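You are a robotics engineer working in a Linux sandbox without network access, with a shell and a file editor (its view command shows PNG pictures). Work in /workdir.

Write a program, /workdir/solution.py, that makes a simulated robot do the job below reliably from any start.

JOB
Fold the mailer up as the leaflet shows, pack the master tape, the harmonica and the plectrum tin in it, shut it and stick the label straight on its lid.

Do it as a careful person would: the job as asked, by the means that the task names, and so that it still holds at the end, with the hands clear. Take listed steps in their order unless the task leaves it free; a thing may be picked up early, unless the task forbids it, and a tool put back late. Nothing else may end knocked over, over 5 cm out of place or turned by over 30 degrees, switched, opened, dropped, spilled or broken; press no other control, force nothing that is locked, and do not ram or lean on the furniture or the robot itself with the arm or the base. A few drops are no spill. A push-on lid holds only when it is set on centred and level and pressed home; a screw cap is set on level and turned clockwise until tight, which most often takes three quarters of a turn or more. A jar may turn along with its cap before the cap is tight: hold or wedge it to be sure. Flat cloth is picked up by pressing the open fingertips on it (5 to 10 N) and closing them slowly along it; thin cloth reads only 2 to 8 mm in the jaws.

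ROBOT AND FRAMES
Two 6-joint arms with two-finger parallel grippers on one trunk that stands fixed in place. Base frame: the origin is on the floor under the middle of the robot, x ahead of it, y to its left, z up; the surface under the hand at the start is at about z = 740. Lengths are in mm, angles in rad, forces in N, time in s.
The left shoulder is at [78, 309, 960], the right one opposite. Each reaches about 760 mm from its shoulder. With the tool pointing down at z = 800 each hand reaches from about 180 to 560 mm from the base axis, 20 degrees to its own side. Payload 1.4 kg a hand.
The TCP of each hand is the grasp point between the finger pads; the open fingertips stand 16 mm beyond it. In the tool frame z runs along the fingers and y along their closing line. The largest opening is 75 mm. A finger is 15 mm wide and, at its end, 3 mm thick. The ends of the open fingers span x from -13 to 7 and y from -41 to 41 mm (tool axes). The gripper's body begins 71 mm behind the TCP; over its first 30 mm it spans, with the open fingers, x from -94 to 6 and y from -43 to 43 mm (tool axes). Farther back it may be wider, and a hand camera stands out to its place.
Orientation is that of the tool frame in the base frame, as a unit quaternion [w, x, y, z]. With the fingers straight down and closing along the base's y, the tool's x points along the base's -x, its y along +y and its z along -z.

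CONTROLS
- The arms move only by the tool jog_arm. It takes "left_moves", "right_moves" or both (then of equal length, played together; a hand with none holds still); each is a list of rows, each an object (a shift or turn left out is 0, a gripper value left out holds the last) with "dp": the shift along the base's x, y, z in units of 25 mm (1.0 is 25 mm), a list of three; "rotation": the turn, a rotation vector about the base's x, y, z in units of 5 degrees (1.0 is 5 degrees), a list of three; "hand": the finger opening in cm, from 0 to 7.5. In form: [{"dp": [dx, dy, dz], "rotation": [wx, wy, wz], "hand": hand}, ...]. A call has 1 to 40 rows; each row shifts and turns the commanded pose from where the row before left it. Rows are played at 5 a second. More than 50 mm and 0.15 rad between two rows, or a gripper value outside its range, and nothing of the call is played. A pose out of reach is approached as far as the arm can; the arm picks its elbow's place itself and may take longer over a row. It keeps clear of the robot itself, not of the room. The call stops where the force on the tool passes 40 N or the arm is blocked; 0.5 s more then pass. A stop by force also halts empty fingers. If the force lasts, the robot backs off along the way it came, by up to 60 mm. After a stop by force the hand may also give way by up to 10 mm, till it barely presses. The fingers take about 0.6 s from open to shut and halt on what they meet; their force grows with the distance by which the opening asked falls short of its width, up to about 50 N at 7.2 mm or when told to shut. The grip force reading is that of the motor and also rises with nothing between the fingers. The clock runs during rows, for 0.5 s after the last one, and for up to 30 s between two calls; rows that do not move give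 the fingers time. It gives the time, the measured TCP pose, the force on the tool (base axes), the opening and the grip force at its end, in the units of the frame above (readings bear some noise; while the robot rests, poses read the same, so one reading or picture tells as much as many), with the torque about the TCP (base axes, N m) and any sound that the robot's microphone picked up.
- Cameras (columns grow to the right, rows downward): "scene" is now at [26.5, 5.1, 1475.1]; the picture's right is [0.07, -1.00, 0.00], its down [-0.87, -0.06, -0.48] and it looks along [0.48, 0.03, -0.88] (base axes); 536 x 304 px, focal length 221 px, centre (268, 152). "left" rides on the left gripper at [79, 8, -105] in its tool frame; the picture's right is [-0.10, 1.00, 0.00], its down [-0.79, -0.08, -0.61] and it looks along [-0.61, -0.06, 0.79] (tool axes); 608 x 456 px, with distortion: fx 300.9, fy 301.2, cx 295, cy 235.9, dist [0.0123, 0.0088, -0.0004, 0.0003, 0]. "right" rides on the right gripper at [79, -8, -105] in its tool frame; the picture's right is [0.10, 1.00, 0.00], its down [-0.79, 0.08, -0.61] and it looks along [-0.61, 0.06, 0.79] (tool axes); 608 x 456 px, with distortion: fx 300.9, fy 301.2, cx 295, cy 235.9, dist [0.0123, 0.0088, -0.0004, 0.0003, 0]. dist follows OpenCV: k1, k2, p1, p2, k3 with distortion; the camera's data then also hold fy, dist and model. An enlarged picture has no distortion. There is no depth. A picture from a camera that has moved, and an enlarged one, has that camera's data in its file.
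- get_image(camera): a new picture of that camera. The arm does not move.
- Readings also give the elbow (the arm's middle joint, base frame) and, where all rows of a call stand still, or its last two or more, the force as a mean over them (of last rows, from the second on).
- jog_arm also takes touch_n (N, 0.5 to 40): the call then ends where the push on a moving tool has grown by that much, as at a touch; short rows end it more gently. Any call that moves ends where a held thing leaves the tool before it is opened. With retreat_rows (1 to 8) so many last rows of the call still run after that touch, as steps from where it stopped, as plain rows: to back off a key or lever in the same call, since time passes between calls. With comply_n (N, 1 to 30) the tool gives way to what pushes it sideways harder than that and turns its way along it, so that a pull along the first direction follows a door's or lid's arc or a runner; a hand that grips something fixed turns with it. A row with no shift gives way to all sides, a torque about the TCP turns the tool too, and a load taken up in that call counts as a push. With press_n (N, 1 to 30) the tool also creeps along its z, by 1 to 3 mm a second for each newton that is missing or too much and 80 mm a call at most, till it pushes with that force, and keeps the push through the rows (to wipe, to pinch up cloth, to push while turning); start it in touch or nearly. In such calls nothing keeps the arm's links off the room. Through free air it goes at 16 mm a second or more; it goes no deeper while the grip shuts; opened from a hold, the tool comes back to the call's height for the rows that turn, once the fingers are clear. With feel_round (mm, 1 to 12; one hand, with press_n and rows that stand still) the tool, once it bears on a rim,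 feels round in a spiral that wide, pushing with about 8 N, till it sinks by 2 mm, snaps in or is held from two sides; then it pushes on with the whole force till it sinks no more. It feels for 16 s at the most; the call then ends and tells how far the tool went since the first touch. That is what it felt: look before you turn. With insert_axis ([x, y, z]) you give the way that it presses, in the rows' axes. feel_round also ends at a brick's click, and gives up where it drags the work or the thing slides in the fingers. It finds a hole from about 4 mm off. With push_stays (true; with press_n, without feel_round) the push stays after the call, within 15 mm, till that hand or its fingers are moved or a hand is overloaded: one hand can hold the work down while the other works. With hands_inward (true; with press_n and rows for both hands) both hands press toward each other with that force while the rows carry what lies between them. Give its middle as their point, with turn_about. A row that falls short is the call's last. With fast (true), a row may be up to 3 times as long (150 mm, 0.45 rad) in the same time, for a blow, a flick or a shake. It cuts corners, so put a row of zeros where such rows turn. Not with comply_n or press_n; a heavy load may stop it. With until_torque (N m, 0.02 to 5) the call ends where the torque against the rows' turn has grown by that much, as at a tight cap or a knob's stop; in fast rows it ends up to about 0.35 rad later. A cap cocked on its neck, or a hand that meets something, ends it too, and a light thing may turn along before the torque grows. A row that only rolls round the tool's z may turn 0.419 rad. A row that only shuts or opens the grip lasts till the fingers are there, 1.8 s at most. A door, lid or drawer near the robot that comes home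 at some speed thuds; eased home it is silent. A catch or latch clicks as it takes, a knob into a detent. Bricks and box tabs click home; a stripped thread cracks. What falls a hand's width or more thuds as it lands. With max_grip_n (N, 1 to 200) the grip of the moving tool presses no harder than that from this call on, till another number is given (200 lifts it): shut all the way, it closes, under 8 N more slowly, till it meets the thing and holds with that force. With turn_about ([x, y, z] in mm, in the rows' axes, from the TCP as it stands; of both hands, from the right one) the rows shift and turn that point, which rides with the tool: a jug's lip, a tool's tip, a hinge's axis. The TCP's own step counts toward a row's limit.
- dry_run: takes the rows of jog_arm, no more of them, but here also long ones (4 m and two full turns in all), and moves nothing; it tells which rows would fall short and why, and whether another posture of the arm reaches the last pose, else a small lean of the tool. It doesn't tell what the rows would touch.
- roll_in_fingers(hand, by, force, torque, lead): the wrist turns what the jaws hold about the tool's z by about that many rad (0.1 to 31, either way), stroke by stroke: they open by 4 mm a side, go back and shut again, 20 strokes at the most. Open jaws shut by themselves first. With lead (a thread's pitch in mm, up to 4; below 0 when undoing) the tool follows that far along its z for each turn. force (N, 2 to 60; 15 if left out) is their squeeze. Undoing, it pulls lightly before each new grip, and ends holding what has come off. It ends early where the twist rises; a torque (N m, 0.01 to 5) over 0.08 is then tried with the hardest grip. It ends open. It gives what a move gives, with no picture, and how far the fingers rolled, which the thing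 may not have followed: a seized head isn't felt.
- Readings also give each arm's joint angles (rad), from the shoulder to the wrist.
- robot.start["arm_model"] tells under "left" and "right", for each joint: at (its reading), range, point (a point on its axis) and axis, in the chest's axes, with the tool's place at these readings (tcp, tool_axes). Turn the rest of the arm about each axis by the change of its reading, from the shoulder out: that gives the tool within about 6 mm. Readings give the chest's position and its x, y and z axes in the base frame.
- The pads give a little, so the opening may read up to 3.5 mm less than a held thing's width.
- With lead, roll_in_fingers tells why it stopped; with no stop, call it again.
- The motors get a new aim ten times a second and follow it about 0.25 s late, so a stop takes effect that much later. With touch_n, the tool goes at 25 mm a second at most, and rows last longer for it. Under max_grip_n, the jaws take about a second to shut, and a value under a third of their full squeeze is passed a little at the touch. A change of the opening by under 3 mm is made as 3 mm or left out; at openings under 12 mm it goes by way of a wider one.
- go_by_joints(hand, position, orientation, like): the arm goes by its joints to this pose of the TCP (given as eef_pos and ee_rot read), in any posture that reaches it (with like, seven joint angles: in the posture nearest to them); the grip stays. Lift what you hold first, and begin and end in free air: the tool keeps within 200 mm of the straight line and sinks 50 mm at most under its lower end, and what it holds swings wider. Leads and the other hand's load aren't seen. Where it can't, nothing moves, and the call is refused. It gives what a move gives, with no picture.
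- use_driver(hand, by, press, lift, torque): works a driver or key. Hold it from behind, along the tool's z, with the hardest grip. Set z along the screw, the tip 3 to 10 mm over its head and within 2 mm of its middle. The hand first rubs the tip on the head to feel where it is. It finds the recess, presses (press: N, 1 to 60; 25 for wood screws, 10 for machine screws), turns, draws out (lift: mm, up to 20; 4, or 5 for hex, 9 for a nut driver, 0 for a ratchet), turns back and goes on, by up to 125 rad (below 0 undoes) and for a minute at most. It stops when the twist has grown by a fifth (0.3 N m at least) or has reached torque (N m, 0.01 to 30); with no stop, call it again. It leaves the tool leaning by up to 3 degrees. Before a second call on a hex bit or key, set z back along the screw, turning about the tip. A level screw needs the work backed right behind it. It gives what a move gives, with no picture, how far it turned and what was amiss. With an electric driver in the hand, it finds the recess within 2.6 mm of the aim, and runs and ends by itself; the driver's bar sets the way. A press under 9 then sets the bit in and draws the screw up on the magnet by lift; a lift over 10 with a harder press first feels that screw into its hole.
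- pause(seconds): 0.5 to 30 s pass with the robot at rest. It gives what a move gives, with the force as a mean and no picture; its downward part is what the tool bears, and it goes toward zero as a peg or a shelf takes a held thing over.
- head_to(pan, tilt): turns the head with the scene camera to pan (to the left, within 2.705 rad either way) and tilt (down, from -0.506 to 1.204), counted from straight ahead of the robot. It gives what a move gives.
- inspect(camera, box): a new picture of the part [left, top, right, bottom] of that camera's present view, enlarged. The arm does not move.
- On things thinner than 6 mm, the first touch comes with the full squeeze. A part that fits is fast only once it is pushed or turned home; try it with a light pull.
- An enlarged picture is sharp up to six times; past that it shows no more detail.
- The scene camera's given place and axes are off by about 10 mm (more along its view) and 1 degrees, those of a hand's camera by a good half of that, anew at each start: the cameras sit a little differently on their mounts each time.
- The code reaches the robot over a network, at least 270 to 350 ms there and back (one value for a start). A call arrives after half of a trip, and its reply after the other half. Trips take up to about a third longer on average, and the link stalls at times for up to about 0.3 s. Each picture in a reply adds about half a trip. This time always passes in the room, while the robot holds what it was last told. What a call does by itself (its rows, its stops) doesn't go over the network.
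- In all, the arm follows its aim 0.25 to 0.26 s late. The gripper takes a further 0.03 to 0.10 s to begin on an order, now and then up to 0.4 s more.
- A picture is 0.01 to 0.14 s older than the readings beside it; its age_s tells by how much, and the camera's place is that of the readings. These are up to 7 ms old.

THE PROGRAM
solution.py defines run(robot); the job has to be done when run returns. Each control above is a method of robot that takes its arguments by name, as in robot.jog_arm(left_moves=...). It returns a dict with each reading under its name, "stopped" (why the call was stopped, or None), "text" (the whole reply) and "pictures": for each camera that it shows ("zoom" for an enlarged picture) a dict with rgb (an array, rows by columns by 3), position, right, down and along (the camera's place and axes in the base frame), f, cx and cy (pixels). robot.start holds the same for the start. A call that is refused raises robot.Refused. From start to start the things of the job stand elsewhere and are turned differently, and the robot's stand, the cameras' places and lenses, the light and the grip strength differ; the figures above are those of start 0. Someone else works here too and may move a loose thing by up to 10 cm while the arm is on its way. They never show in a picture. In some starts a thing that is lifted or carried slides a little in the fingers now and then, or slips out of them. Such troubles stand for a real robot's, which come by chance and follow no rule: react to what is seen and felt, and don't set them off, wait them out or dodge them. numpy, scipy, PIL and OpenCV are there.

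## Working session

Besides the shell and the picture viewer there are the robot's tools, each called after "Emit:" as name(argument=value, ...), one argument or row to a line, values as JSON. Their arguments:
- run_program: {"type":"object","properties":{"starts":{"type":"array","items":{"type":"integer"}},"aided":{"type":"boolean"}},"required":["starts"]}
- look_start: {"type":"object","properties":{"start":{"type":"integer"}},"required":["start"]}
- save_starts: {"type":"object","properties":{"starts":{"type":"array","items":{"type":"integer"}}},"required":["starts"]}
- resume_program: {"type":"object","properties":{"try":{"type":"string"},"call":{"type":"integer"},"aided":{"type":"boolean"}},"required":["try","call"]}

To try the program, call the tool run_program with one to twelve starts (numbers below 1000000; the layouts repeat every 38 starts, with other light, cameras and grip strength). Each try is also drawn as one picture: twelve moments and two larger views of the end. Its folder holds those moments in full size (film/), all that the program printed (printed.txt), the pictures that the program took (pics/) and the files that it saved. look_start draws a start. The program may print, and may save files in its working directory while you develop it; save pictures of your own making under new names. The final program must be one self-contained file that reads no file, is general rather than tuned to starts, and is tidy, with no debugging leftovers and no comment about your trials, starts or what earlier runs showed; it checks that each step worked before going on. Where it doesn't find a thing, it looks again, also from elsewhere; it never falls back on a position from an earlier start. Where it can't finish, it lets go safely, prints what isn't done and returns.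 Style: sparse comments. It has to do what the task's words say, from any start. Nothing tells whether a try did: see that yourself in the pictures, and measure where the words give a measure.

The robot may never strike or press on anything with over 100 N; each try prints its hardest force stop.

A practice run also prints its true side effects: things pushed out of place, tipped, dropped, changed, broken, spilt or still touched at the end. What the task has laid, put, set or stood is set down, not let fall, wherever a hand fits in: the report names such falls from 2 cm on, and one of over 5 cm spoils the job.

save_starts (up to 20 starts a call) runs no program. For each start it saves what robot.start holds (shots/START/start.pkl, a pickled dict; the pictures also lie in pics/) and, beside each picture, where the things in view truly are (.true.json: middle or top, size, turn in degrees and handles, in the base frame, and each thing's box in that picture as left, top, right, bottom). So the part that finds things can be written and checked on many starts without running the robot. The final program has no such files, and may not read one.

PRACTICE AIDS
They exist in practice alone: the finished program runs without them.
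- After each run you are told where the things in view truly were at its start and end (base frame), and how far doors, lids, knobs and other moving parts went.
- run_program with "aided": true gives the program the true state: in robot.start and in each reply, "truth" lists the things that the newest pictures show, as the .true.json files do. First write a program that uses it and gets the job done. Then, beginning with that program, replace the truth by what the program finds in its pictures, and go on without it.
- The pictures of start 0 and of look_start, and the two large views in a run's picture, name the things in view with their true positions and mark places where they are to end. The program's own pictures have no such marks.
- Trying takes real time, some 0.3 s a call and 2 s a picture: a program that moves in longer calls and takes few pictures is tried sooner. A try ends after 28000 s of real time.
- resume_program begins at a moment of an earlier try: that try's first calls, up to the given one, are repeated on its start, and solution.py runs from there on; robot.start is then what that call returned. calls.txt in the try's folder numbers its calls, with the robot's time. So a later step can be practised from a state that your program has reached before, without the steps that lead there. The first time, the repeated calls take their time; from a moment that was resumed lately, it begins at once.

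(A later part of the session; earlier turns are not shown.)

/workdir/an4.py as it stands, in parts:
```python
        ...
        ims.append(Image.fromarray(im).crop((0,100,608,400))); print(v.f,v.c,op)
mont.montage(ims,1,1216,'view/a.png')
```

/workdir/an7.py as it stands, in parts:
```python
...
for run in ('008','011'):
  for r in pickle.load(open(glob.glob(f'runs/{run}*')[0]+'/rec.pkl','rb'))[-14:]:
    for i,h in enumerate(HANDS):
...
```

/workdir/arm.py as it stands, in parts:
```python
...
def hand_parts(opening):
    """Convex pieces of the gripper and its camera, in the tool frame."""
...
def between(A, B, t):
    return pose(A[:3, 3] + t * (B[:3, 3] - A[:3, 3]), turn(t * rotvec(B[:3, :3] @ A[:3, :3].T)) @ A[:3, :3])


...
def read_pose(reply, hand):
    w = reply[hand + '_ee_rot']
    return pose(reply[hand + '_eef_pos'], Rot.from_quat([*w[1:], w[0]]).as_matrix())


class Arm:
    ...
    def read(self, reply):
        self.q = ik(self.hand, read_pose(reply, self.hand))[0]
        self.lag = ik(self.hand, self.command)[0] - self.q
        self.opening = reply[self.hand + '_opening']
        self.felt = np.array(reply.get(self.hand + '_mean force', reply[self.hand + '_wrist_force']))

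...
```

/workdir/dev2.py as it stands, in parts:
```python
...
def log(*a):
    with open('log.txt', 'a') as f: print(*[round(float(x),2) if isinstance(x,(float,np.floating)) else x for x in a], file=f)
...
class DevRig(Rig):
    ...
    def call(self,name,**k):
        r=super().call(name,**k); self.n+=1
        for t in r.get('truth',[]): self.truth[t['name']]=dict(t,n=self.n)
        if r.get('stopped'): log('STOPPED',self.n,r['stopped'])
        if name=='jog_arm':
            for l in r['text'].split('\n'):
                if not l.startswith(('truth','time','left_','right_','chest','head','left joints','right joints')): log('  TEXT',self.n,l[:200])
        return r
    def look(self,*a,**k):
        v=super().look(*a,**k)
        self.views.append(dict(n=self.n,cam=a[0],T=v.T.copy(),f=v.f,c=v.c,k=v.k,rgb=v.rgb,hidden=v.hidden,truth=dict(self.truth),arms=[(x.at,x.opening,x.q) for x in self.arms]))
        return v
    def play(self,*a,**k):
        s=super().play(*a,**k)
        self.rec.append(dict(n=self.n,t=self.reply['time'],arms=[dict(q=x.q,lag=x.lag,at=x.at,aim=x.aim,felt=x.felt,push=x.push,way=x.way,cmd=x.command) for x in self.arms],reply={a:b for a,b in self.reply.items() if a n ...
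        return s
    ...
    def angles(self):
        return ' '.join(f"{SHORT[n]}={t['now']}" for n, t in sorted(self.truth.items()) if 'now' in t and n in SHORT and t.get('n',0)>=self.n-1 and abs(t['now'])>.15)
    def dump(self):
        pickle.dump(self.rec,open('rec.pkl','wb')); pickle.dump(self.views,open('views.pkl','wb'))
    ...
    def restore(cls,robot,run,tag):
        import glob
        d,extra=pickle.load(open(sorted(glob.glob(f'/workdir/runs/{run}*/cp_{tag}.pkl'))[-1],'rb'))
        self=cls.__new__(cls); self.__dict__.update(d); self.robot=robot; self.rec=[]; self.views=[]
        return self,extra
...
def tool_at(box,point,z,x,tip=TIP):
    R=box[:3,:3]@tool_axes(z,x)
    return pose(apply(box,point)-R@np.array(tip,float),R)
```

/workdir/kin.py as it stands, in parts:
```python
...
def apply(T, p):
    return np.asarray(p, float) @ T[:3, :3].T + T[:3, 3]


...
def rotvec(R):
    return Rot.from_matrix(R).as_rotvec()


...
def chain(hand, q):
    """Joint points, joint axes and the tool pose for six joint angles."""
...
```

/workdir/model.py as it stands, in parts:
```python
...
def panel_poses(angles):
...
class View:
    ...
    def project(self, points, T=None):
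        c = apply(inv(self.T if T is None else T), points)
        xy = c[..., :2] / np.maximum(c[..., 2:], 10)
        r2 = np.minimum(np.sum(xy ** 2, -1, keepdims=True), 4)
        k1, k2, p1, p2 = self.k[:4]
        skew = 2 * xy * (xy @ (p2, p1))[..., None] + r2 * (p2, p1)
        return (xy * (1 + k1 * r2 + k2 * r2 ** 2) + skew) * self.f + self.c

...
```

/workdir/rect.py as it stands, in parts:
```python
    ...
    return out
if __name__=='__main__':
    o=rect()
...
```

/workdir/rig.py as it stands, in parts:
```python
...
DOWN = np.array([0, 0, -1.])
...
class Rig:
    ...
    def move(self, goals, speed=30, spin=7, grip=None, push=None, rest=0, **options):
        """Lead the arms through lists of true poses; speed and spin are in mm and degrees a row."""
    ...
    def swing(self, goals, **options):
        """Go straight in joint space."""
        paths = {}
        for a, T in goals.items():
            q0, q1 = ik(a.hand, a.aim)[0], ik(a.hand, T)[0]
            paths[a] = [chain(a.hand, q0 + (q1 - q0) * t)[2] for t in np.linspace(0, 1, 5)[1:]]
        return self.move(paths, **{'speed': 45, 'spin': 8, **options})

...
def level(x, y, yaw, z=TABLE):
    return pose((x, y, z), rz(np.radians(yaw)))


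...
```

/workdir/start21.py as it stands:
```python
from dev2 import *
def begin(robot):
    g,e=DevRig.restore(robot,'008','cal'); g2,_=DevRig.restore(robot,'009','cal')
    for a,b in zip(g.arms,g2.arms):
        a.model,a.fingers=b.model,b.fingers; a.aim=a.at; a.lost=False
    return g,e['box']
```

```bash
cd /workdir && cat > solution.py <<'E'
import sys
sys.path.insert(0,'/workdir')
from start21 import *
def run(robot):
    g,box=begin(robot); L,R=g.arms
    try:
        B=box[:3,:3]
        zl=(np.sin(.5),0,-np.cos(.5))
        H=lambda z:tool_at(box,(-20,0,z),zl,(0,-1,0),(1,0,16))
        g.swing({L:H(60),R:tool_at(box,(236,0,50),DOWN,(0,-1,0))},grip={R:0})
        g.move({L:[H(10),H(1)]},speed=6,rest=1)
        g.move({},push={L:B@(2,0,-16)},rest=1)
        g.look('right')
        P=[-7,2.8,13]
        def S(X,z,t=0,psi=0,yaw=12):
            Rm=ry(np.radians(t))@rx(np.radians(psi))@rz(np.radians(yaw)); return tool_at(box,(X,5,z),Rm@DOWN,Rm@(0,-1,0),P)
        def arc(th,r,*k): return S(83.3+r*np.cos(np.radians(th)),r*np.sin(np.radians(th)),*k)
        def st(tag):
            log(tag,g.n,apply(inv(box)@R.at,P),'F',B.T@R.felt,g.angles())
        def grab(t,N=4):
            g.move({R:S(235,20,t)},push={R:(0,0,0)})
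            g.move({R:[S(234,13,t),S(234,1,t)]},speed=5,rest=1); st('a')
            g.move({R:S(228,1,t)},push={R:B@(-N,0,-1)},rest=2); st(f'push')
            return apply(inv(box)@R.at,P)[0]
        X=grab(-3); r=X-83.3; N=4
        for th,t,psi,yaw in ((6,-5,0,12),(10,-7,15,12),(14,-10,30,12),(16,5,30,6),(18,20,30,0),(22,35,30,0),(30,40,30,0)):
            g.move({R:arc(th,r-.004*th*th,t,psi,yaw)},push={R:B@(-N*np.cos(np.radians(th)),0,-N*np.sin(np.radians(th))*.3)},speed=8); st(f'up{th}')
        for X,z in ((190,66),(175,62),(160,58),(145,55),(130,50),(115,50),(100,52),(83,55)):
            g.move({R:S(X,z,45,15,0)},push={R:B@(-2,0,0)},speed=8); st(f'in{X}')
        g.look('scene',(200,120,400,260)); g.look('right')
        g.move({R:[S(120,45,55,15,0),S(140,25,60,15,0)]},push={R:(0,0,0)},speed=15); st('rel')
        g.call('pause',seconds=5); g.look('right'); st('later')
        for th in (110,130):
            ths=list(range(30,th+1,10))
            g.move({R:[arc(t,55,max(45,90-t+5),15,0) for t in ths]},speed=10,rest=1); st(f'fold{th}')
            g.move({R:[arc(t,55,max(45,90-t+5),15,0) for t in ths[::-1]]},speed=15,rest=1); st(f'rel{th}')
        g.call('pause',seconds=30); g.look('right'); st('later')
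    finally: g.dump()
E
```

```text
(no output)
```

Emit:
resume_program(
  try="008_start21",
  call=48,
  aided=true,
)

```text
start 21: the program ran to its end; ended at 174 s after 33 calls; force stops 0; side effects: post box is still touched; picture: runs/018_start21/film.png
truly, at the start (base frame, mm): mailer middle [402.0, -11.0, 741.0], turned -102.0 degrees; master tape middle [550.0, -368.0, 752.0], turned 83.0 degrees; mailer inside top [406.0, -12.0, 743.0], turned -102.0 degrees; harmonica middle [455.0, -352.0, 753.0], turned 76.0 degrees; plectrum tin middle [369.0, -336.0, 752.0], turned 86.0 degrees; label middle [439.0, 334.0, 815.0], turned -97.0 degrees; label feeder middle [476.0, 329.0, 777.0], turned -97.0 degrees; mailer left inner wall middle [443.0, 181.0, 741.0], turned to 0.0 degrees (shut 90.0, open 0.0); purple post tray middle [463.0, -353.0, 746.0], turned 80.0 degrees; mailer left wall top middle [435.0, 144.0, 741.0], turned to 0.0 degrees (shut 90.0, open 0.0); mailer left front ear middle [335.0, 111.0, 741.0], turned to -0.0 degrees (shut 90.0, open 0.0); mailer left outer wall middle [427.0, 106.0, 741.0], turned to -0.0 degrees (shut 90.0, open 0.0); mailer right inner wall middle [362.0, -203.0, 741.0], turned to 0.0 degrees (shut 90.0, open 0.0); mailer front wall middle [313.0, 8.0, 741.0], turned to 0.0 degrees (shut 90.0, open 0.0); mailer left back ear middle [513.0, 74.0, 741.0], turned to 0.0 degrees (shut 90.0, open 0.0)
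truly, at the end (base frame, mm): mailer middle [403.0, -9.0, 741.0], turned -102.0 degrees; master tape middle [550.0, -368.0, 752.0], turned 83.0 degrees; mailer inside top [407.0, -10.0, 743.0], turned -102.0 degrees; harmonica middle [455.0, -352.0, 753.0], turned 76.0 degrees; plectrum tin middle [369.0, -336.0, 752.0], turned 86.0 degrees; label middle [439.0, 334.0, 815.0], turned -97.0 degrees; mailer right outer wall middle [384.0, -104.0, 774.0], turned to 67.0 degrees (shut 90.0, open 0.0); mailer right wall top middle [381.0, -119.0, 810.0], turned to 0.9 degrees (shut 90.0, open 0.0); mailer right inner wall middle [378.0, -133.0, 846.0], turned to 0.6 degrees (shut 90.0, open 0.0); mailer right front ear middle [293.0, -94.0, 742.0], turned to 0.0 degrees (shut 90.0, open 0.0); mailer left outer wall middle [427.0, 108.0, 742.0], turned to 0.1 degrees (shut 90.0, open 0.0); mailer front wall middle [314.0, 10.0, 742.0], turned to 0.1 degrees (shut 90.0, open 0.0); mailer back wall middle [494.0, -28.0, 741.0], turned to 0.0 degrees (shut 90.0, open 0.0); mailer left front ear middle [336.0, 112.0, 742.0], turned to 0.0 degrees (shut 90.0, open 0.0); mailer right back ear middle [471.0, -130.0, 742.0], turned to 0.0 degrees (shut 90.0, open 0.0); mailer left back ear middle [513.0, 76.0, 742.0], turned to 0.0 degrees (shut 90.0, open 0.0)
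truly, parts that move: mailer left inner wall turns from 90 (shut) to 0 (open) degrees: 0 at the start, 0 to 0 on the way, -0 at the end; mailer left wall top turns from 90 (shut) to 0 (open) degrees: 0 at the start, -0.1 to 0 on the way, -0.1 at the end; mailer left front ear turns from 90 (shut) to 0 (open) degrees: -0 at the start, -0 to -0 on the way, 0 at the end; mailer left outer wall turns from 90 (shut) to 0 (open) degrees: -0 at the start, -0 to 0.2 on the way, 0.1 at the end; mailer right inner wall turns from 90 (shut) to 0 (open) degrees: 0 at the start, -12.5 to 15.1 on the way, 0.6 at the end; mailer front wall turns from 90 (shut) to 0 (open) degrees: 0 at the start, 0 to 0.1 on the way, 0.1 at the end; mailer left back ear turns from 90 (shut) to 0 (open) degrees: 0 at the start, 0 to 0 on the way, 0 at the end; mailer right wall top turns from 90 (shut) to 0 (open) degrees: 0 at the start, -16.8 to 26.4 on the way, 0.9 at the end
```

```bash
cd /workdir && cat runs/018*/log.txt | cut -c1-220
```

```text
a 54 [237.3   0.2   0.1] F [-0.2  0.5  4.2] 
push 55 [225.4   1.6   0.1] F [ 3.9 -2.2  2.3] 
up6 56 [224.5   1.5  13.9] F [ 5.1 -1.6 -0.9] innerR=3.0 outerR=2.2 topR=3.1
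up10 57 [222.3   1.4  24.6] F [2.8 1.1 0. ] innerR=5.0 outerR=4.3 topR=5.3
up14 58 [219.9   1.   34.1] F [ 1.7  0.8 -1.5] innerR=7.3 outerR=5.8 topR=7.6
up16 59 [219.8   1.   38.7] F [ 2.   0.2 -0.4] innerR=7.3 outerR=7.4 topR=7.6
up18 60 [221.    0.5  41.7] F [ 2.3  1.9 -2.7] innerR=7.4 outerR=8.5 topR=7.8
up22 61 [220.8   0.9  44.7] F [5.1 0.3 2.1] innerR=9.2 outerR=8.1 topR=9.6
up30 62 [204.6   0.5  67.4] F [ 2.2  0.2 -0.7] innerR=15.1 outerR=8.3 topR=25.3
in190 63 [191.1  11.8  65.2] F [ 1.  -1.6  0.5] innerR=13.4 outerR=13.9 topR=26.1
in175 64 [175.7   2.4  62.1] F [2.  0.2 1.7] innerR=12.9 outerR=18.5 topR=26.4
in160 65 [161.9   0.5  55.6] F [ 3.  -0.3  1.5] innerR=11.4 outerR=24.5 topR=26.1
in145 66 [144.2   1.7  54. ] F [ 2.3 -1.9  1.3] innerR=6.6 outerR=37.9 topR=19.4
in130 67 [133.8   1.3  50.1] F [ 7.6 -3.8  6.6] innerR=5.7 outerR=43.1 topR=16.4
in115 68 [124.8   1.6  54.4] F [18.9 -6.1 16.4] outerL=0.2 innerR=3.2 outerR=50.0 topR=11.4
in100 69 [87.8  3.5 68.9] F [ 4.5 -2.5  7.6] outerL=0.2 innerR=-12.5 outerR=86.6 topR=-16.8
in83 70 [80.9  4.5 55.9] F [ 3.1 -1.6  0.8] outerL=0.2 innerR=1.0 outerR=92.7 topR=0.8
rel 73 [143.4  -0.5  16.3] F [ 0.  -0.1  0.3] outerL=0.2 innerR=0.7 outerR=46.1 topR=0.8
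later 75 [143.4  -0.5  16.3] F [ 0.  -0.1  0.3] outerL=0.2 innerR=0.7 outerR=46.1 topR=0.8
fold110 76 [68.7  3.  46.7] F [ 3.  -0.9  2.5] outerL=0.2 innerR=0.8 outerR=109.1 topR=1.1
rel110 77 [132.7  -0.7  21.5] F [0.1 0.7 0.9] outerL=0.2 innerR=0.8 outerR=52.8 topR=1.1
fold130 78 [53.   3.2 36.6] F [ 2.6 -1.3  2.4] outerL=0.2 innerR=0.7 outerR=134.3 topR=1.1
rel130 79 [133.   -0.9  21.5] F [-0.5  1.4  2.3] outerL=0.2 innerR=0.6 outerR=67.1 topR=0.9
later 81 [133.   -0.9  21.5] F [-0.5  1.4  2.3] innerR=0.6 outerR=67.0 topR=0.9
```

```bash
cd /workdir && cat > solution.py <<'E'
import sys
sys.path.insert(0,'/workdir')
from start21 import *
def run(robot):
    g,box=begin(robot); L,R=g.arms
    try:
        B=box[:3,:3]
        zl=(np.sin(.8),0,-np.cos(.8))
        H=lambda z:tool_at(box,(-72,0,z),zl,(0,-1,0),(1,0,16))
        g.swing({L:H(60),R:tool_at(box,(236,0,50),DOWN,(0,-1,0))},grip={R:0})
        g.move({L:[H(10),H(1)]},speed=6,rest=1)
        g.move({},push={L:B@(2,0,-14)},rest=1)
        g.look('right')
        P=[-7,2.8,13]
        def S(X,z,t=0,psi=0,yaw=12):
            Rm=ry(np.radians(t))@rx(np.radians(psi))@rz(np.radians(yaw)); return tool_at(box,(X,5,z),Rm@DOWN,Rm@(0,-1,0),P)
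        def arc(th,r,*k): return S(83.3+r*np.cos(np.radians(th)),r*np.sin(np.radians(th))+3,*k)
        def st(tag):
            log(tag,g.n,apply(inv(box)@R.at,P),'F',B.T@R.felt,g.angles())
        def grab(t,N=4):
            g.move({R:S(235,20,t)},push={R:(0,0,0)})
            g.move({R:[S(234,13,t),S(234,1,t)]},speed=5,rest=1); st('a')
            g.move({R:S(228,1,t)},push={R:B@(-N,0,-1)},rest=2); st(f'push')
            return apply(inv(box)@R.at,P)[0]
        X=grab(-3); r=X-83.3; N=4
        g.move({R:[arc(th,r-.004*th*th,t,psi,yaw) for th,t,psi,yaw in ((5,-5,0,12),(9,-7,15,12),(13,-10,30,12),(16,20,30,0),(22,45,30,0))]},push={R:B@(-N,0,-.3)},speed=8); st(f'up')
        P[:]=(1,0,16)
        g.move({R:[S(185,45,65,10,0),S(135,25,70,0,0)]},push={R:B@(0,0,0)},speed=8); st(f'in')
        for th in (35,45,55,70,90,120,150,165,178,178):
            ths=list(range(20,th,10))+[th]
            g.move({R:[arc(t,55,np.clip(90-t+35,15,72),0,0) for t in ths]},speed=12,rest=1); st(f'fold{th}')
            g.move({R:[arc(t,55,np.clip(90-t+35,15,72),0,0) for t in ths[::-1]]},speed=15,rest=1); st(f'rel{th}')
        for th in (178,):
            ths=list(range(20,th,10))+[th]
            g.move({R:[arc(t,55,np.clip(90-t+35,15,72),0,0) for t in ths]},speed=12,rest=1); st(f'fold{th}')
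            g.call('pause',seconds=20); g.look('scene',(200,120,400,260));  g.look('right'); st('later')
            g.move({R:[arc(t,55,np.clip(90-t+35,15,72),0,0) for t in ths[::-1]]},speed=15,rest=1); st(f'rel{th}')
        g.call('pause',seconds=10); g.look('right'); st('later')
    finally: g.dump()
E
```

```text
(no output)
```

Emit:
resume_program(
  try="008_start21",
  call=48,
  aided=true,
)

```text
start 21: the program ran to its end; ended at 224 s after 36 calls; force stops 0; side effects: post box is still touched; picture: runs/019_start21/film.png
truly, at the start (base frame, mm): mailer middle [402.0, -11.0, 741.0], turned -102.0 degrees; master tape middle [550.0, -368.0, 752.0], turned 83.0 degrees; mailer inside top [406.0, -12.0, 743.0], turned -102.0 degrees; harmonica middle [455.0, -352.0, 753.0], turned 76.0 degrees; plectrum tin middle [369.0, -336.0, 752.0], turned 86.0 degrees; label middle [439.0, 334.0, 815.0], turned -97.0 degrees; label feeder middle [476.0, 329.0, 777.0], turned -97.0 degrees; mailer left inner wall middle [443.0, 181.0, 741.0], turned to 0.0 degrees (shut 90.0, open 0.0); purple post tray middle [463.0, -353.0, 746.0], turned 80.0 degrees; mailer left wall top middle [435.0, 144.0, 741.0], turned to 0.0 degrees (shut 90.0, open 0.0); mailer left front ear middle [335.0, 111.0, 741.0], turned to -0.0 degrees (shut 90.0, open 0.0); mailer left outer wall middle [427.0, 106.0, 741.0], turned to -0.0 degrees (shut 90.0, open 0.0); mailer right inner wall middle [362.0, -203.0, 741.0], turned to 0.0 degrees (shut 90.0, open 0.0); mailer front wall middle [313.0, 8.0, 741.0], turned to 0.0 degrees (shut 90.0, open 0.0); mailer left back ear middle [513.0, 74.0, 741.0], turned to 0.0 degrees (shut 90.0, open 0.0)
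truly, at the end (base frame, mm): mailer middle [406.0, -10.0, 741.0], turned -100.0 degrees; master tape middle [550.0, -368.0, 752.0], turned 83.0 degrees; mailer inside top [410.0, -10.0, 743.0], turned -100.0 degrees; harmonica middle [455.0, -352.0, 753.0], turned 76.0 degrees; plectrum tin middle [369.0, -336.0, 752.0], turned 86.0 degrees; label middle [439.0, 334.0, 815.0], turned -97.0 degrees; mailer left outer wall middle [427.0, 107.0, 742.0], turned to 0.2 degrees (shut 90.0, open 0.0); mailer right outer wall middle [390.0, -95.0, 777.0], turned to 84.3 degrees (shut 90.0, open 0.0); mailer left wall top middle [434.0, 146.0, 742.0], turned to -0.0 degrees (shut 90.0, open 0.0); mailer right wall top middle [389.0, -99.0, 816.0], turned to 2.2 degrees (shut 90.0, open 0.0); mailer left front ear middle [336.0, 110.0, 742.0], turned to 0.4 degrees (shut 90.0, open 0.0); mailer left back ear middle [514.0, 77.0, 742.0], turned to 0.4 degrees (shut 90.0, open 0.0); mailer right front ear middle [298.0, -97.0, 742.0], turned to 0.0 degrees (shut 90.0, open 0.0); mailer right back ear middle [476.0, -130.0, 742.0], turned to 0.0 degrees (shut 90.0, open 0.0); mailer right inner wall middle [389.0, -101.0, 854.0], turned to 0.8 degrees (shut 90.0, open 0.0); mailer front wall middle [316.0, 7.0, 742.0], turned to 0.0 degrees (shut 90.0, open 0.0)
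truly, parts that move: mailer left inner wall turns from 90 (shut) to 0 (open) degrees: 0 at the start, 0 to 0 on the way, -0 at the end; mailer left wall top turns from 90 (shut) to 0 (open) degrees: 0 at the start, 0 to 0 on the way, -0 at the end; mailer left front ear turns from 90 (shut) to 0 (open) degrees: -0 at the start, -0 to 0.4 on the way, 0.4 at the end; mailer left outer wall turns from 90 (shut) to 0 (open) degrees: -0 at the start, -0 to 0.4 on the way, 0.2 at the end; mailer right inner wall turns from 90 (shut) to 0 (open) degrees: 0 at the start, -2.1 to 12.6 on the way, 0.8 at the end; mailer front wall turns from 90 (shut) to 0 (open) degrees: 0 at the start, 0 to 0.1 on the way, 0 at the end; mailer left back ear turns from 90 (shut) to 0 (open) degrees: 0 at the start, 0 to 0.4 on the way, 0.4 at the end; mailer right wall top turns from 90 (shut) to 0 (open) degrees: 0 at the start, -0.8 to 13 on the way, 2.2 at the end
```

```bash
cd /workdir && cat runs/019*/log.txt | cut -c1-220
```

```text
a 54 [237.    0.5  -0.1] F [0.3 0.6 3.1] 
push 55 [225.4   2.    0.4] F [ 4.  -2.3  2.1] 
up 56 [217.8   2.2  51.7] F [4.7 0.3 3.9] innerR=12.6 outerR=8.1 topR=13.0
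in 57 [139.7  10.7  22.9] F [ 6.9 -2.1  3.2] innerR=7.5 outerR=23.9 topR=9.3
fold35 58 [134.7   9.   31.5] F [ 4.1  1.7 -1.1] innerR=2.6 outerR=31.6 topR=4.1
rel35 59 [139.4   9.3  23.4] F [ 2.6 -1.6  3.2] innerR=5.3 outerR=24.8 topR=7.5
fold45 60 [126.9   6.6  40.2] F [ 4.4  1.  -1.5] innerR=-2.1 outerR=41.8 topR=-0.8
rel45 61 [138.4   8.1  24.2] F [ 2.4 -2.9  2.6] innerR=3.9 outerR=27.5 topR=5.8
fold55 62 [118.3   3.9  44.8] F [ 0.6  2.  -0.7] innerR=-0.8 outerR=50.9 topR=0.9
rel55 63 [137.    6.7  18.3] F [-1.9 -2.4  0.6] innerR=1.9 outerR=31.2 topR=3.7
fold70 64 [104.2   5.3  54.4] F [ 1.5 -0.7 -1.7] bearL=0.4 fearL=0.4 outerL=0.4 innerR=1.0 outerR=67.7 topR=2.4
rel70 65 [135.6   5.2  18.5] F [-0.5 -1.8  1.5] bearL=0.4 fearL=0.4 outerL=0.4 innerR=1.1 outerR=32.4 topR=2.7
fold90 66 [84.6  4.5 57.5] F [ 1.4  0.6 -1.2] bearL=0.4 fearL=0.4 outerL=0.3 innerR=1.0 outerR=87.6 topR=2.4
rel90 67 [136.2   5.6  18.5] F [-0.7 -1.1  1.7] bearL=0.4 fearL=0.4 outerL=0.3 innerR=1.2 outerR=41.5 topR=2.9
fold120 68 [57.3  7.3 48.9] F [ 3.7 -2.6  1. ] bearL=0.4 fearL=0.4 outerL=0.3 innerR=1.0 outerR=117.0 topR=2.4
rel120 69 [135.9   4.7  18.9] F [-1.1 -1.7  2.4] bearL=0.4 fearL=0.4 outerL=0.3 innerR=1.0 outerR=57.6 topR=2.6
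fold150 70 [38.   7.6 36.5] F [ 4.8 -1.6  3.7] bearL=0.4 fearL=0.4 outerL=0.2 innerR=0.8 outerR=139.8 topR=2.4
rel150 71 [135.5   3.6  18.3] F [-0.2 -1.2  1.8] bearL=0.4 fearL=0.4 outerL=0.2 innerR=0.8 outerR=71.7 topR=2.3
fold165 72 [36.1  6.2 33.6] F [ 7.4 -2.4 10.3] bearL=0.4 fearL=0.4 outerL=0.2 innerR=0.8 outerR=141.6 topR=2.3
rel165 73 [136.1   4.7  18.7] F [-1.3 -1.4  1.8] bearL=0.4 fearL=0.4 outerL=0.2 innerR=0.8 outerR=78.1 topR=2.3
fold178 74 [35.8  7.  31.8] F [ 9.2 -2.3 17.9] bearL=0.4 fearL=0.4 outerL=0.2 innerR=0.8 outerR=142.2 topR=2.3
rel178 75 [136.5   5.6  18.1] F [-1.  -1.   1.9] bearL=0.4 fearL=0.4 outerL=0.2 innerR=0.8 outerR=81.4 topR=2.3
fold178 76 [36.3  6.  31.5] F [ 8.7 -1.9 17.3] bearL=0.4 fearL=0.4 outerL=0.2 innerR=0.8 outerR=142.2 topR=2.3
rel178 77 [135.4   4.2  17.5] F [-0.3 -1.4  1.9] bearL=0.4 fearL=0.4 outerL=0.2 innerR=0.8 outerR=82.8 topR=2.3
fold178 78 [36.4  6.5 31.5] F [ 9.2 -2.3 17.2] bearL=0.4 fearL=0.4 outerL=0.2 innerR=0.8 outerR=142.1 topR=2.3
later 81 [36.4  6.5 31.5] F [ 9.2 -2.3 17.2] bearL=0.4 fearL=0.4 outerL=0.2 innerR=0.8 outerR=142.1 topR=2.3
rel178 82 [134.8   4.6  17.2] F [ 1.1 -1.3  1.2] bearL=0.4 fearL=0.4 outerL=0.2 innerR=0.8 outerR=84.3 topR=2.3
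later 84 [134.8   4.6  17.2] F [ 1.1 -1.3  1.2] bearL=0.4 fearL=0.4 outerL=0.2 innerR=0.8 outerR=84.3 topR=2.2
```

```bash
cd /workdir
cat > layouts.py <<'E'
from dev2 import *
import json,glob
def layout(s):
    t={}
    for f in sorted(glob.glob(f'/workdir/shots/{s}/pics/*.true.json')):
        for x in json.load(open(f))['things']: t.setdefault(x['name'],x)
    return t
def rect(t):
    a,b=t['size'][0]/2,t['size'][1]/2
    return apply(level(*t['centre'][:2],t['yaw']),[(a,b,0),(-a,b,0),(-a,-b,0),(a,-b,0)])
if __name__=='__main__':
    tiles=[]
    for s in range(38):
        t=layout(s); st=pickle.load(open(f'shots/{s}/start.pkl','rb')); v=View(st['pictures']['scene'])
        k=5.5; Y,X=np.meshgrid(700-k*np.arange(236),1000-k*np.arange(180))
        uv=v.project(np.stack([X,Y,0*X+740],-1)).astype('f4')
        im=cv2.remap(v.rgb,uv[...,0],uv[...,1],cv2.INTER_LINEAR)
        px=lambda p:np.round(np.c_[(700-p[:,1])/k,(1000-p[:,0])/k]).astype(np.int32)
        for n in('label feeder','purple post tray'):
            if n in t: cv2.polylines(im,[px(rect(t[n]))],True,(255,255,0))
        for n,P in panel_poses({}).items():
            cv2.polylines(im,[px(apply(level(390,0,-90)@P,[(x,y,0) for x,y in PANELS[n][3]]))],True,(255,0,0))
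        cv2.putText(im,f"{s} {t['mailer']['yaw']:.0f}" if 'mailer' in t else str(s),(2,14),0,.5,(255,255,255),1)
        tiles.append(im)
    tiles+=[tiles[0]*0]*2
    cv2.imwrite('view/a.png',np.vstack([np.hstack(tiles[i:i+8]) for i in range(0,40,8)])[...,::-1])
E
python3 layouts.py
```

```text
(no output)
```

View /workdir/view/a.png

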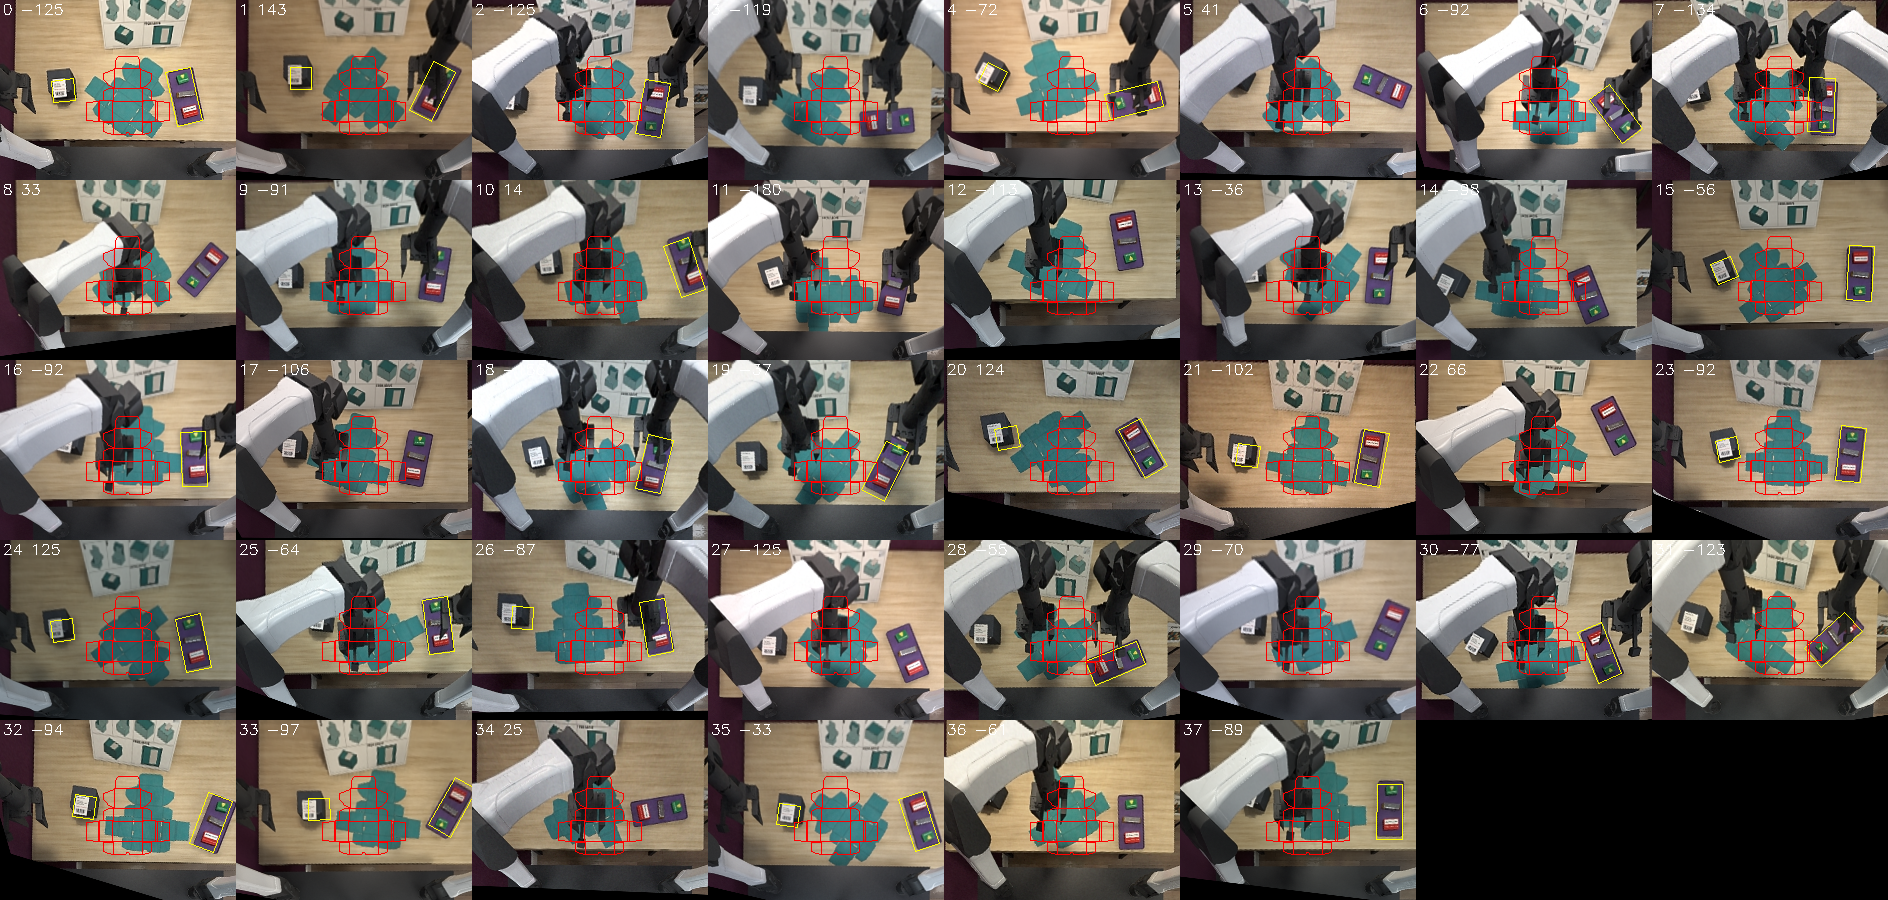

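```bash
cd /workdir && cat > check.py <<'E'
"""Offline clearance checks for motion design."""
from dev2 import *
from scipy.spatial import cKDTree, ConvexHull
from functools import lru_cache
def surface(p,step=5):
    h=ConvexHull(p); out=[]
    for t in h.simplices:
        a,b,c=p[t]; n=int(max(np.linalg.norm(a-b),np.linalg.norm(a-c),np.linalg.norm(b-c))/step)+1
        out+=[a+(b-a)*i/n+(c-a)*j/n for i in range(n+1) for j in range(n+1-i)]
    out=np.array(out); _,i=np.unique(np.round(out/(step*.6)),axis=0,return_index=True)
    return np.vstack([out[i],p])
@lru_cache(None)
def hand_cloud(o): return np.vstack([surface(p) for p in hand_parts(o)])
def capsule(a,b,r):
    n=int(np.linalg.norm(b-a)/10)+2
    return np.c_[np.linspace(a,b,n),[r]*n]
def arm_balls(hand,T,opening):
    q,m=ik(hand,T); P,_,_=chain(hand,q); c=apply(T,hand_cloud(int(opening)))
    wrist=apply(T,(-44,0,-140))
    return np.vstack([np.c_[c,np.zeros(len(c))],capsule(P[1],P[2],45),capsule(P[2],P[3],42),capsule(P[3],P[4],38),capsule(P[4],wrist,33)]),m,len(c)
def ball_gap(A,B):
    best=1e9
    for r in np.unique(B[:,3]):
        d,_=cKDTree(B[B[:,3]==r,:3]).query(A[:,:3]); best=min(best,(d-r-A[:,3]).min())
    return best
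SD={}
for n,(_,_,_,o) in PANELS.items():
    im=np.zeros((1200,1200),np.uint8); cv2.fillPoly(im,[np.round((np.array(o)+600)).astype(np.int32)],1)
    SD[n]=cv2.distanceTransform(1-im,cv2.DIST_L2,5)
def panel_gaps(balls,box,angles):
    out={}
    for n,P in panel_poses(angles).items():
        p=apply(inv(box@P),balls[:,:3]); i=np.clip(np.round(p[:,:2]+600).astype(int),0,1199)
        out[n]=(np.hypot(SD[n][i[:,1],i[:,0]],p[:,2])-1.5-balls[:,3]).min()
    return out
def report(box,angles,poses,tag='',tipzone=22,near=15):
    """poses: {hand:(T,opening)}"""
    s=tag; B={}
    for h,(T,o) in poses.items():
        b,m,n=arm_balls(h,T,o); B[h]=b
        far=np.r_[apply(inv(T),b[:n,:3])[:,2]<16-tipzone,np.ones(len(b)-n,bool)]
        g=panel_gaps(b[far],box,angles)
        q=ik(h,T)[0]; j=np.argmin(np.minimum(q-Q_LOW,Q_HIGH-q))
        body=b[apply(inv(T),b[:,:3])[:,2]<-45]
        s+=f' | {h[0]} m{np.degrees(m):.0f}(j{j}) tab{(body[:,2]-body[:,3]).min()-740:.0f} '+' '.join(f'{k}:{v:.0f}' for k,v in g.items() if v<near and (angles.get(k,0) or k[1:4]=='ear' or k[:3] in('lid','win','tuc','inn')))
    if len(B)==2: s+=f' | hands {ball_gap(B["left"],B["right"]):.0f}'
    return s
def render(box,angles,poses,k=1.):
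    ims=[]
    for V in (np.array([[1,0,0],[0,-1,0],[0,0,1.]]),np.array([[1,0,0],[0,0,-1],[0,-1,0.]]),np.array([[0,1,0],[0,0,-1],[1,0,0.]])):
        im=np.full((420,520,3),255,np.uint8); items=[]
        c=np.array([260,250 if V[2,2] else 380])
        for n,P in panel_poses(angles).items():
            items.append((apply(P,[(x,y,0) for x,y in PANELS[n][3]])@V.T,(150,150,0),False))
        for h,(T,o) in poses.items():
            for p in hand_parts(o): items.append((apply(inv(box)@T,p)@V.T,(0,0,200) if h=='right' else (200,0,0),True))
            P=apply(inv(box),chain(h,ik(h,T)[0])[0])@V.T
            cv2.polylines(im,[(P[:,:2]*k+c).astype(np.int32)],False,(170,170,170),3)
        for p,col,hull in items:
            uv=(p[:,:2]*k+c).astype(np.int32)
            cv2.polylines(im,[cv2.convexHull(uv) if hull else uv],True,col,1,cv2.LINE_AA)
        ims.append(im)
    return np.hstack(ims)
E
cat > t1.py <<'E'
from check import *
import glob
for run in ('012','013'):
    for r in pickle.load(open(glob.glob(f'runs/{run}*')[0]+'/rec.pkl','rb')):
        t=r['reply']['text']
        if 'would meet' in t:
            B=[arm_balls(h,a['cmd'],r['reply'][h+'_opening'])[0] for h,a in zip(HANDS,r['arms'])]
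            C=[arm_balls(h,read_pose(r['reply'],h),r['reply'][h+'_opening'])[0] for h in HANDS]
            print(run,r['n'],'cmd gap %.0f read gap %.0f mixed %.0f %.0f'%(ball_gap(*B),ball_gap(*C),ball_gap(B[0],C[1]),ball_gap(C[0],B[1])),t[t.index('would meet'):][:60].split('\n')[0],r['reply']['right_eef_pos'])
E
python3 t1.py
```

```text
012 53 cmd gap 4 read gap 25 mixed 15 6 would meet the other arm; short by 5.0 mm and 0.0 rad) [313.5, -16.0, 816.0]
012 55 cmd gap 1 read gap 16 mixed 11 0 would meet the other arm; short by 4.0 mm and 0.0 rad) [323.1, -20.7, 823.4]
013 52 cmd gap 28 read gap 41 mixed 39 30 would meet the other arm; short by 5.0 mm and 0.052 rad) [258.3, -8.0, 787.2]
013 54 cmd gap 6 read gap 48 mixed 36 34 would meet the other arm; short by 17.0 mm and 0.052 rad) [263.2, -9.3, 759.8]
013 55 cmd gap 8 read gap 47 mixed 36 32 would meet the other arm; short by 3.0 mm and 0.017 rad) [262.7, -9.3, 759.7]
013 56 cmd gap 19 read gap 47 mixed 36 29 would meet the other arm; short by 7.0 mm and 0.0 rad) [262.7, -9.4, 759.7]
013 88 cmd gap 20 read gap 21 mixed 7 15 would meet the other arm; short by 5.0 mm and 0.105 rad) [245.9, -8.3, 756.9]
013 89 cmd gap 9 read gap 22 mixed 8 21 would meet the other arm; short by 5.0 mm and 0.0 rad) [245.8, -8.3, 756.8]
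013 90 cmd gap -1 read gap 21 mixed 7 12 would meet the other arm; short by 25.0 mm and 0.087 rad) [245.8, -8.3, 756.8]
013 94 cmd gap 60 read gap 67 mixed 57 67 would meet the robot's body; short by 2.0 mm and 0.105 rad) [184.2, -10.0, 793.9]
013 95 cmd gap 58 read gap 67 mixed 57 78 would meet the robot's body; short by 21.0 mm and 0.052 rad) [187.2, -9.8, 793.0]
013 97 cmd gap 78 read gap 71 mixed 61 92 would meet the robot's body; short by 23.0 mm and 0.035 rad) [196.1, -9.4, 792.0]
```

```bash
cd /workdir && cat > solution.py <<'E'
import sys
sys.path.insert(0,'/workdir')
from dev2 import *
def row(A,B): return {'dp':((B[:3,3]-A[:3,3])/25).tolist(),'rotation':(np.degrees(rotvec(B[:3,:3]@A[:3,:3].T))/5).tolist()}
def run(robot):
    g=DevRig(robot); L,R=g.arms
    box=level(400,0,-90); rng=np.random.default_rng(0); out=[]
    def hand(s,p,o,n,sp):
        M=ry(np.radians(s*o))@rx(np.radians(n))@rz(np.radians(s*sp)); return tool_at(box,p,M@DOWN,M@(0,-1,0))
    g.swing({L:hand(-1,(-150,0,150),20,0,45),R:hand(1,(150,0,150),20,0,45)},grip={L:0,R:0},rest=2)
    while len(out)<150:
        body=len(out)>=120
        A=hand(-1,(-40-200*body,rng.uniform(-60,60),rng.uniform(60,100)),rng.uniform(0,55),rng.uniform(-10,35),rng.uniform(-20,110))
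        k=(rng.uniform(-10,50),rng.uniform(-15,45),rng.uniform(-20,110)); y,z=rng.uniform(-120,100),rng.uniform(60,130)
        B0,B1=hand(1,(220,y,z),*k),hand(1,(-80,y,z),*k)
        if body: x=rng.uniform(-40,80); z=rng.uniform(0,150); B0,B1=hand(1,(x,-50,z),*k),hand(1,(x,-330,z),*k)
        if min(ik('left',A)[1],ik('right',B0)[1],ik('right',between(B0,B1,.6))[1])<.1: continue
        r=robot.dry_run(left_moves=[row(L.command,A),{}],right_moves=[row(R.command,B0),row(B0,B1)])
        out.append((A,B0,B1,r['text']))
    pickle.dump(out,open('probe.pkl','wb'))
E
```

```text
(no output)
```

Emit:
run_program(
  starts=[21],
  aided=true,
)

```text
start 21: the program ran to its end; ended at 51 s after 151 calls; force stops 0; side effects: none; picture: runs/020_start21/film.png
truly, at the start (base frame, mm): mailer middle [402.0, -11.0, 741.0], turned -102.0 degrees; master tape middle [550.0, -368.0, 752.0], turned 83.0 degrees; mailer inside top [406.0, -12.0, 743.0], turned -102.0 degrees; harmonica middle [455.0, -352.0, 753.0], turned 76.0 degrees; plectrum tin middle [369.0, -336.0, 752.0], turned 86.0 degrees; label middle [439.0, 334.0, 815.0], turned -97.0 degrees; label feeder middle [476.0, 329.0, 777.0], turned -97.0 degrees; mailer left inner wall middle [443.0, 181.0, 741.0], turned to 0.0 degrees (shut 90.0, open 0.0); purple post tray middle [463.0, -353.0, 746.0], turned 80.0 degrees; mailer left wall top middle [435.0, 144.0, 741.0], turned to 0.0 degrees (shut 90.0, open 0.0); mailer left front ear middle [335.0, 111.0, 741.0], turned to -0.0 degrees (shut 90.0, open 0.0); mailer left outer wall middle [427.0, 106.0, 741.0], turned to -0.0 degrees (shut 90.0, open 0.0); mailer right inner wall middle [362.0, -203.0, 741.0], turned to 0.0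 degrees (shut 90.0, open 0.0); mailer front wall middle [313.0, 8.0, 741.0], turned to 0.0 degrees (shut 90.0, open 0.0); mailer left back ear middle [513.0, 74.0, 741.0], turned to 0.0 degrees (shut 90.0, open 0.0)
truly, at the end (base frame, mm): mailer middle [402.0, -11.0, 741.0], turned -102.0 degrees; master tape middle [550.0, -368.0, 752.0], turned 83.0 degrees; mailer inside top [406.0, -12.0, 743.0], turned -102.0 degrees; harmonica middle [455.0, -352.0, 753.0], turned 76.0 degrees; plectrum tin middle [369.0, -336.0, 752.0], turned 86.0 degrees; label middle [439.0, 334.0, 815.0], turned -97.0 degrees; mailer left wall top middle [435.0, 144.0, 741.0], turned to 0.0 degrees (shut 90.0, open 0.0); mailer right wall top middle [370.0, -165.0, 741.0], turned to 0.0 degrees (shut 90.0, open 0.0); mailer right outer wall middle [378.0, -127.0, 741.0], turned to -0.0 degrees (shut 90.0, open 0.0); mailer left inner wall middle [443.0, 181.0, 741.0], turned to 0.0 degrees (shut 90.0, open 0.0); mailer left outer wall middle [427.0, 106.0, 741.0], turned to -0.0 degrees (shut 90.0, open 0.0); mailer right inner wall middle [362.0, -203.0, 741.0], turned to 0.0 degrees (shut 90.0, open 0.0); mailer right back ear middle [470.0, -132.0, 741.0], turned to 0.0 degrees (shut 90.0, open 0.0); mailer left front ear middle [335.0, 111.0, 741.0], turned to -0.0 degrees (shut 90.0, open 0.0); mailer right front ear middle [292.0, -95.0, 741.0], turned to -0.0 degrees (shut 90.0, open 0.0); mailer left back ear middle [513.0, 74.0, 741.0], turned to 0.0 degrees (shut 90.0, open 0.0)
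truly, parts that move: mailer left inner wall turns from 90 (shut) to 0 (open) degrees: 0 at the start, 0 to 0 on the way, 0 at the end; mailer left wall top turns from 90 (shut) to 0 (open) degrees: 0 at the start, 0 to 0 on the way, 0 at the end; mailer left front ear turns from 90 (shut) to 0 (open) degrees: -0 at the start, -0 to -0 on the way, -0 at the end; mailer left outer wall turns from 90 (shut) to 0 (open) degrees: -0 at the start, -0 to -0 on the way, -0 at the end; mailer right inner wall turns from 90 (shut) to 0 (open) degrees: 0 at the start, 0 to 0 on the way, 0 at the end; mailer front wall turns from 90 (shut) to 0 (open) degrees: 0 at the start, 0 to 0 on the way, 0 at the end; mailer left back ear turns from 90 (shut) to 0 (open) degrees: 0 at the start, 0 to 0 on the way, 0 at the end; mailer right wall top turns from 90 (shut) to 0 (open) degrees: 0 at the start, 0 to 0 on the way, 0 at the end
```

```bash
cd /workdir && python3 - <<'E'
import pickle,glob
o=pickle.load(open(glob.glob('runs/020*')[0]+'/probe.pkl','rb'))
for i in (0,1,2,125): print(o[i][3][:700]); print()
E
```

```text
right hand would fall short: row 2 (row 2: the arm would meet the other arm; short by 97.0 mm and 0.0 rad; another posture of the arm reaches the last pose)

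every row is in reach

right hand would fall short: row 2 (row 2: the arm would meet the other arm; short by 118.0 mm and 0.0 rad; another posture of the arm reaches the last pose)

right hand would fall short: row 2 (row 2: the arm would meet the robot's body; short by 107.0 mm and 0.0 rad; no clear posture reaches the last pose from here)
```

```bash
cd /workdir && cat > t1.py <<'E'
from check import *
import glob,re
o=pickle.load(open(glob.glob('runs/020*')[0]+'/probe.pkl','rb'))
res=[];body=[];free=[]
for A,B0,B1,t in o:
    m=re.match(r"right hand would fall short: row 2 \(row 2: the arm would meet (the other arm|the robot's body); short by ([\d.]+) mm",t)
    if m and 'left' not in t:
        B=between(B1,B0,float(m[2])/gap(B0,B1)[0])
        a,_,na=arm_balls('left',A,0); b,_,nb=arm_balls('right',B,0)
        if 'other' in m[1]:
            d,i=cKDTree(b[:nb,:3]).query(a[:na,:3]); j=d.argmin()
            res.append((ball_gap(a,b),d[j],*apply(inv(A),a[j,:3]),*apply(inv(B),b[i[j],:3])))
        else:
            j=np.argmin(np.hypot(b[:,0],b[:,1])-b[:,3]); body.append((np.hypot(*b[j,:2])-b[j,3],*b[j],(b[:,0]-b[:,3]).min()))
    elif t.startswith('every'):
        free.append(min(ball_gap(arm_balls('left',A,0)[0],arm_balls('right',between(B0,B1,u),0)[0]) for u in(.6,.8,.9,1)))
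np.set_printoptions(precision=0)
res=np.array(sorted(res)); print(len(res),res[:,0]); print(res[:4]); print(res[-12:]); print(np.array(sorted(body))); print(np.sort(free))
E
python3 t1.py
```

```text
75 [-23. -20. -17. -13. -12. -11. -10.  -9.  -9.  -8.  -6.  -6.  -5.  -4.  -4.  -3.  -2.  -1.  -1.  -0.   0.   0.   0.   0.   0.   0.   0.   0.   0.   0.   0.   0.   0.   0.   0.   0.   0.   0.   0.
   0.   0.   0.   0.   0.   0.   0.   0.   0.   1.   1.   1.   1.   1.   1.   1.   1.   1.   2.   4.   4.   5.   5.   6.   9.  10.  15.  16.  18.  18.  19.  20.  20.  20.  25.  34.]
[[-23.   0. -33. -20. -37. -32.   0. -58.]
 [-20.   0. -36. -28. -66.  -5.  28. -86.]
 [-17.   0.   6.   8. -38. -38.  13. -23.]
 [-13.   0. -84. -27. -51. -13.  28. -66.]]
[[   9.    9.  -93.  -24.  -51.  -94.   44.  -75.]
 [  10.   14.  -44.  -29. -140.  -94.   44.  -66.]
 [  15.   15.  -94.   31.  -66.  -94.   44.  -73.]
 [  16.   16.  -94.   -4. -104.  -83.   44.  -66.]
 [  18.   18.  -94.  -44.  -66.  -42.   44.  -70.]
 [  18.   18.    6.  -44.  -86.  -64.  -44.  -86.]
 [  19.   19.  -93.   -8.  -51.   -4.   44.  -86.]
 [  20.   20.    6.  -44.  -66.  -94.   -7.  -73.]
 [  20.   20.  -94.   44.  -66.  -38.   44.  -66.]
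 [  20.   20.  -57.  -44.  -66.  -51.   44.  -86.]
 [  25.   25.  -94.  -44.  -74.  -93.  -23.  -51.]
 [  34.   34.  -79.  -44.  -66.  -80.   44.  -86.]]
[[  -4.   20.  -28. 1049.   38.  -58.]
 [   1.   -0.   -0.  909.    0.  -25.]
 [   1.   -1.    1.  957.    0.  -16.]
 [  20.   10.   17.  905.    0.    7.]
 [  20.   20.    3.  951.    0.   18.]
 [  71.   39.  -60.  916.    0.  -19.]
 [  80.   80.   -4.  865.    0.   26.]
 [  94.   69.  -64.  884.    0.   26.]
 [ 100.  135.  -43. 1030.   42.   21.]
 [ 104.  135.  -45.  957.   38.   21.]
 [ 109.  142.  -50. 1023.   42.   21.]
 [ 110.   69.  -86.  903.    0.    3.]
 [ 115.   83.  -80.  934.    0.   23.]
 [ 115.   81.  -82.  883.    0.   28.]
 [ 119.  150.  -57. 1068.   42.   22.]
 [ 128.  106.  -71.  902.    0.   26.]
 [ 133.  160.  -69. 1064.   42.   23.]
 [ 138.   74. -117.  919.    0.   26.]
 [ 143.  134.  -49.  966.    0.  -38.]
 [ 160.  160.   -4.  869.    0.   27.]
 [ 160.  157.  -32.  862.    0.   25.]
 [ 160.  160.    3.  868.    0.   28.]
 [ 167.  159.  -52.  843.    0.   29.]
 [ 173.  168.  -43.  890.    0.   31.]
 [ 186.  170.  -74.  894.    0.   29.]
 [ 195.  175.  -87.  814.    0.   28.]
 [ 200.  153. -130.  772.    0.   30.]
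 [ 203.  177. -100.  830.    0.   30.]
 [ 220.  148. -163.  868.    0.   33.]]
[ -8.  -1.   0.   0.   0.   0.   0.   0.   0.   0.   0.   0.   0.   0.   0.   0.   0.   0.   0.   0.   1.   1.   1.   1.   1.   6.   6.   8.  10.  13.  13.  14.  21.  23.  23.  36.  53.  53.  62.
 221.]
```

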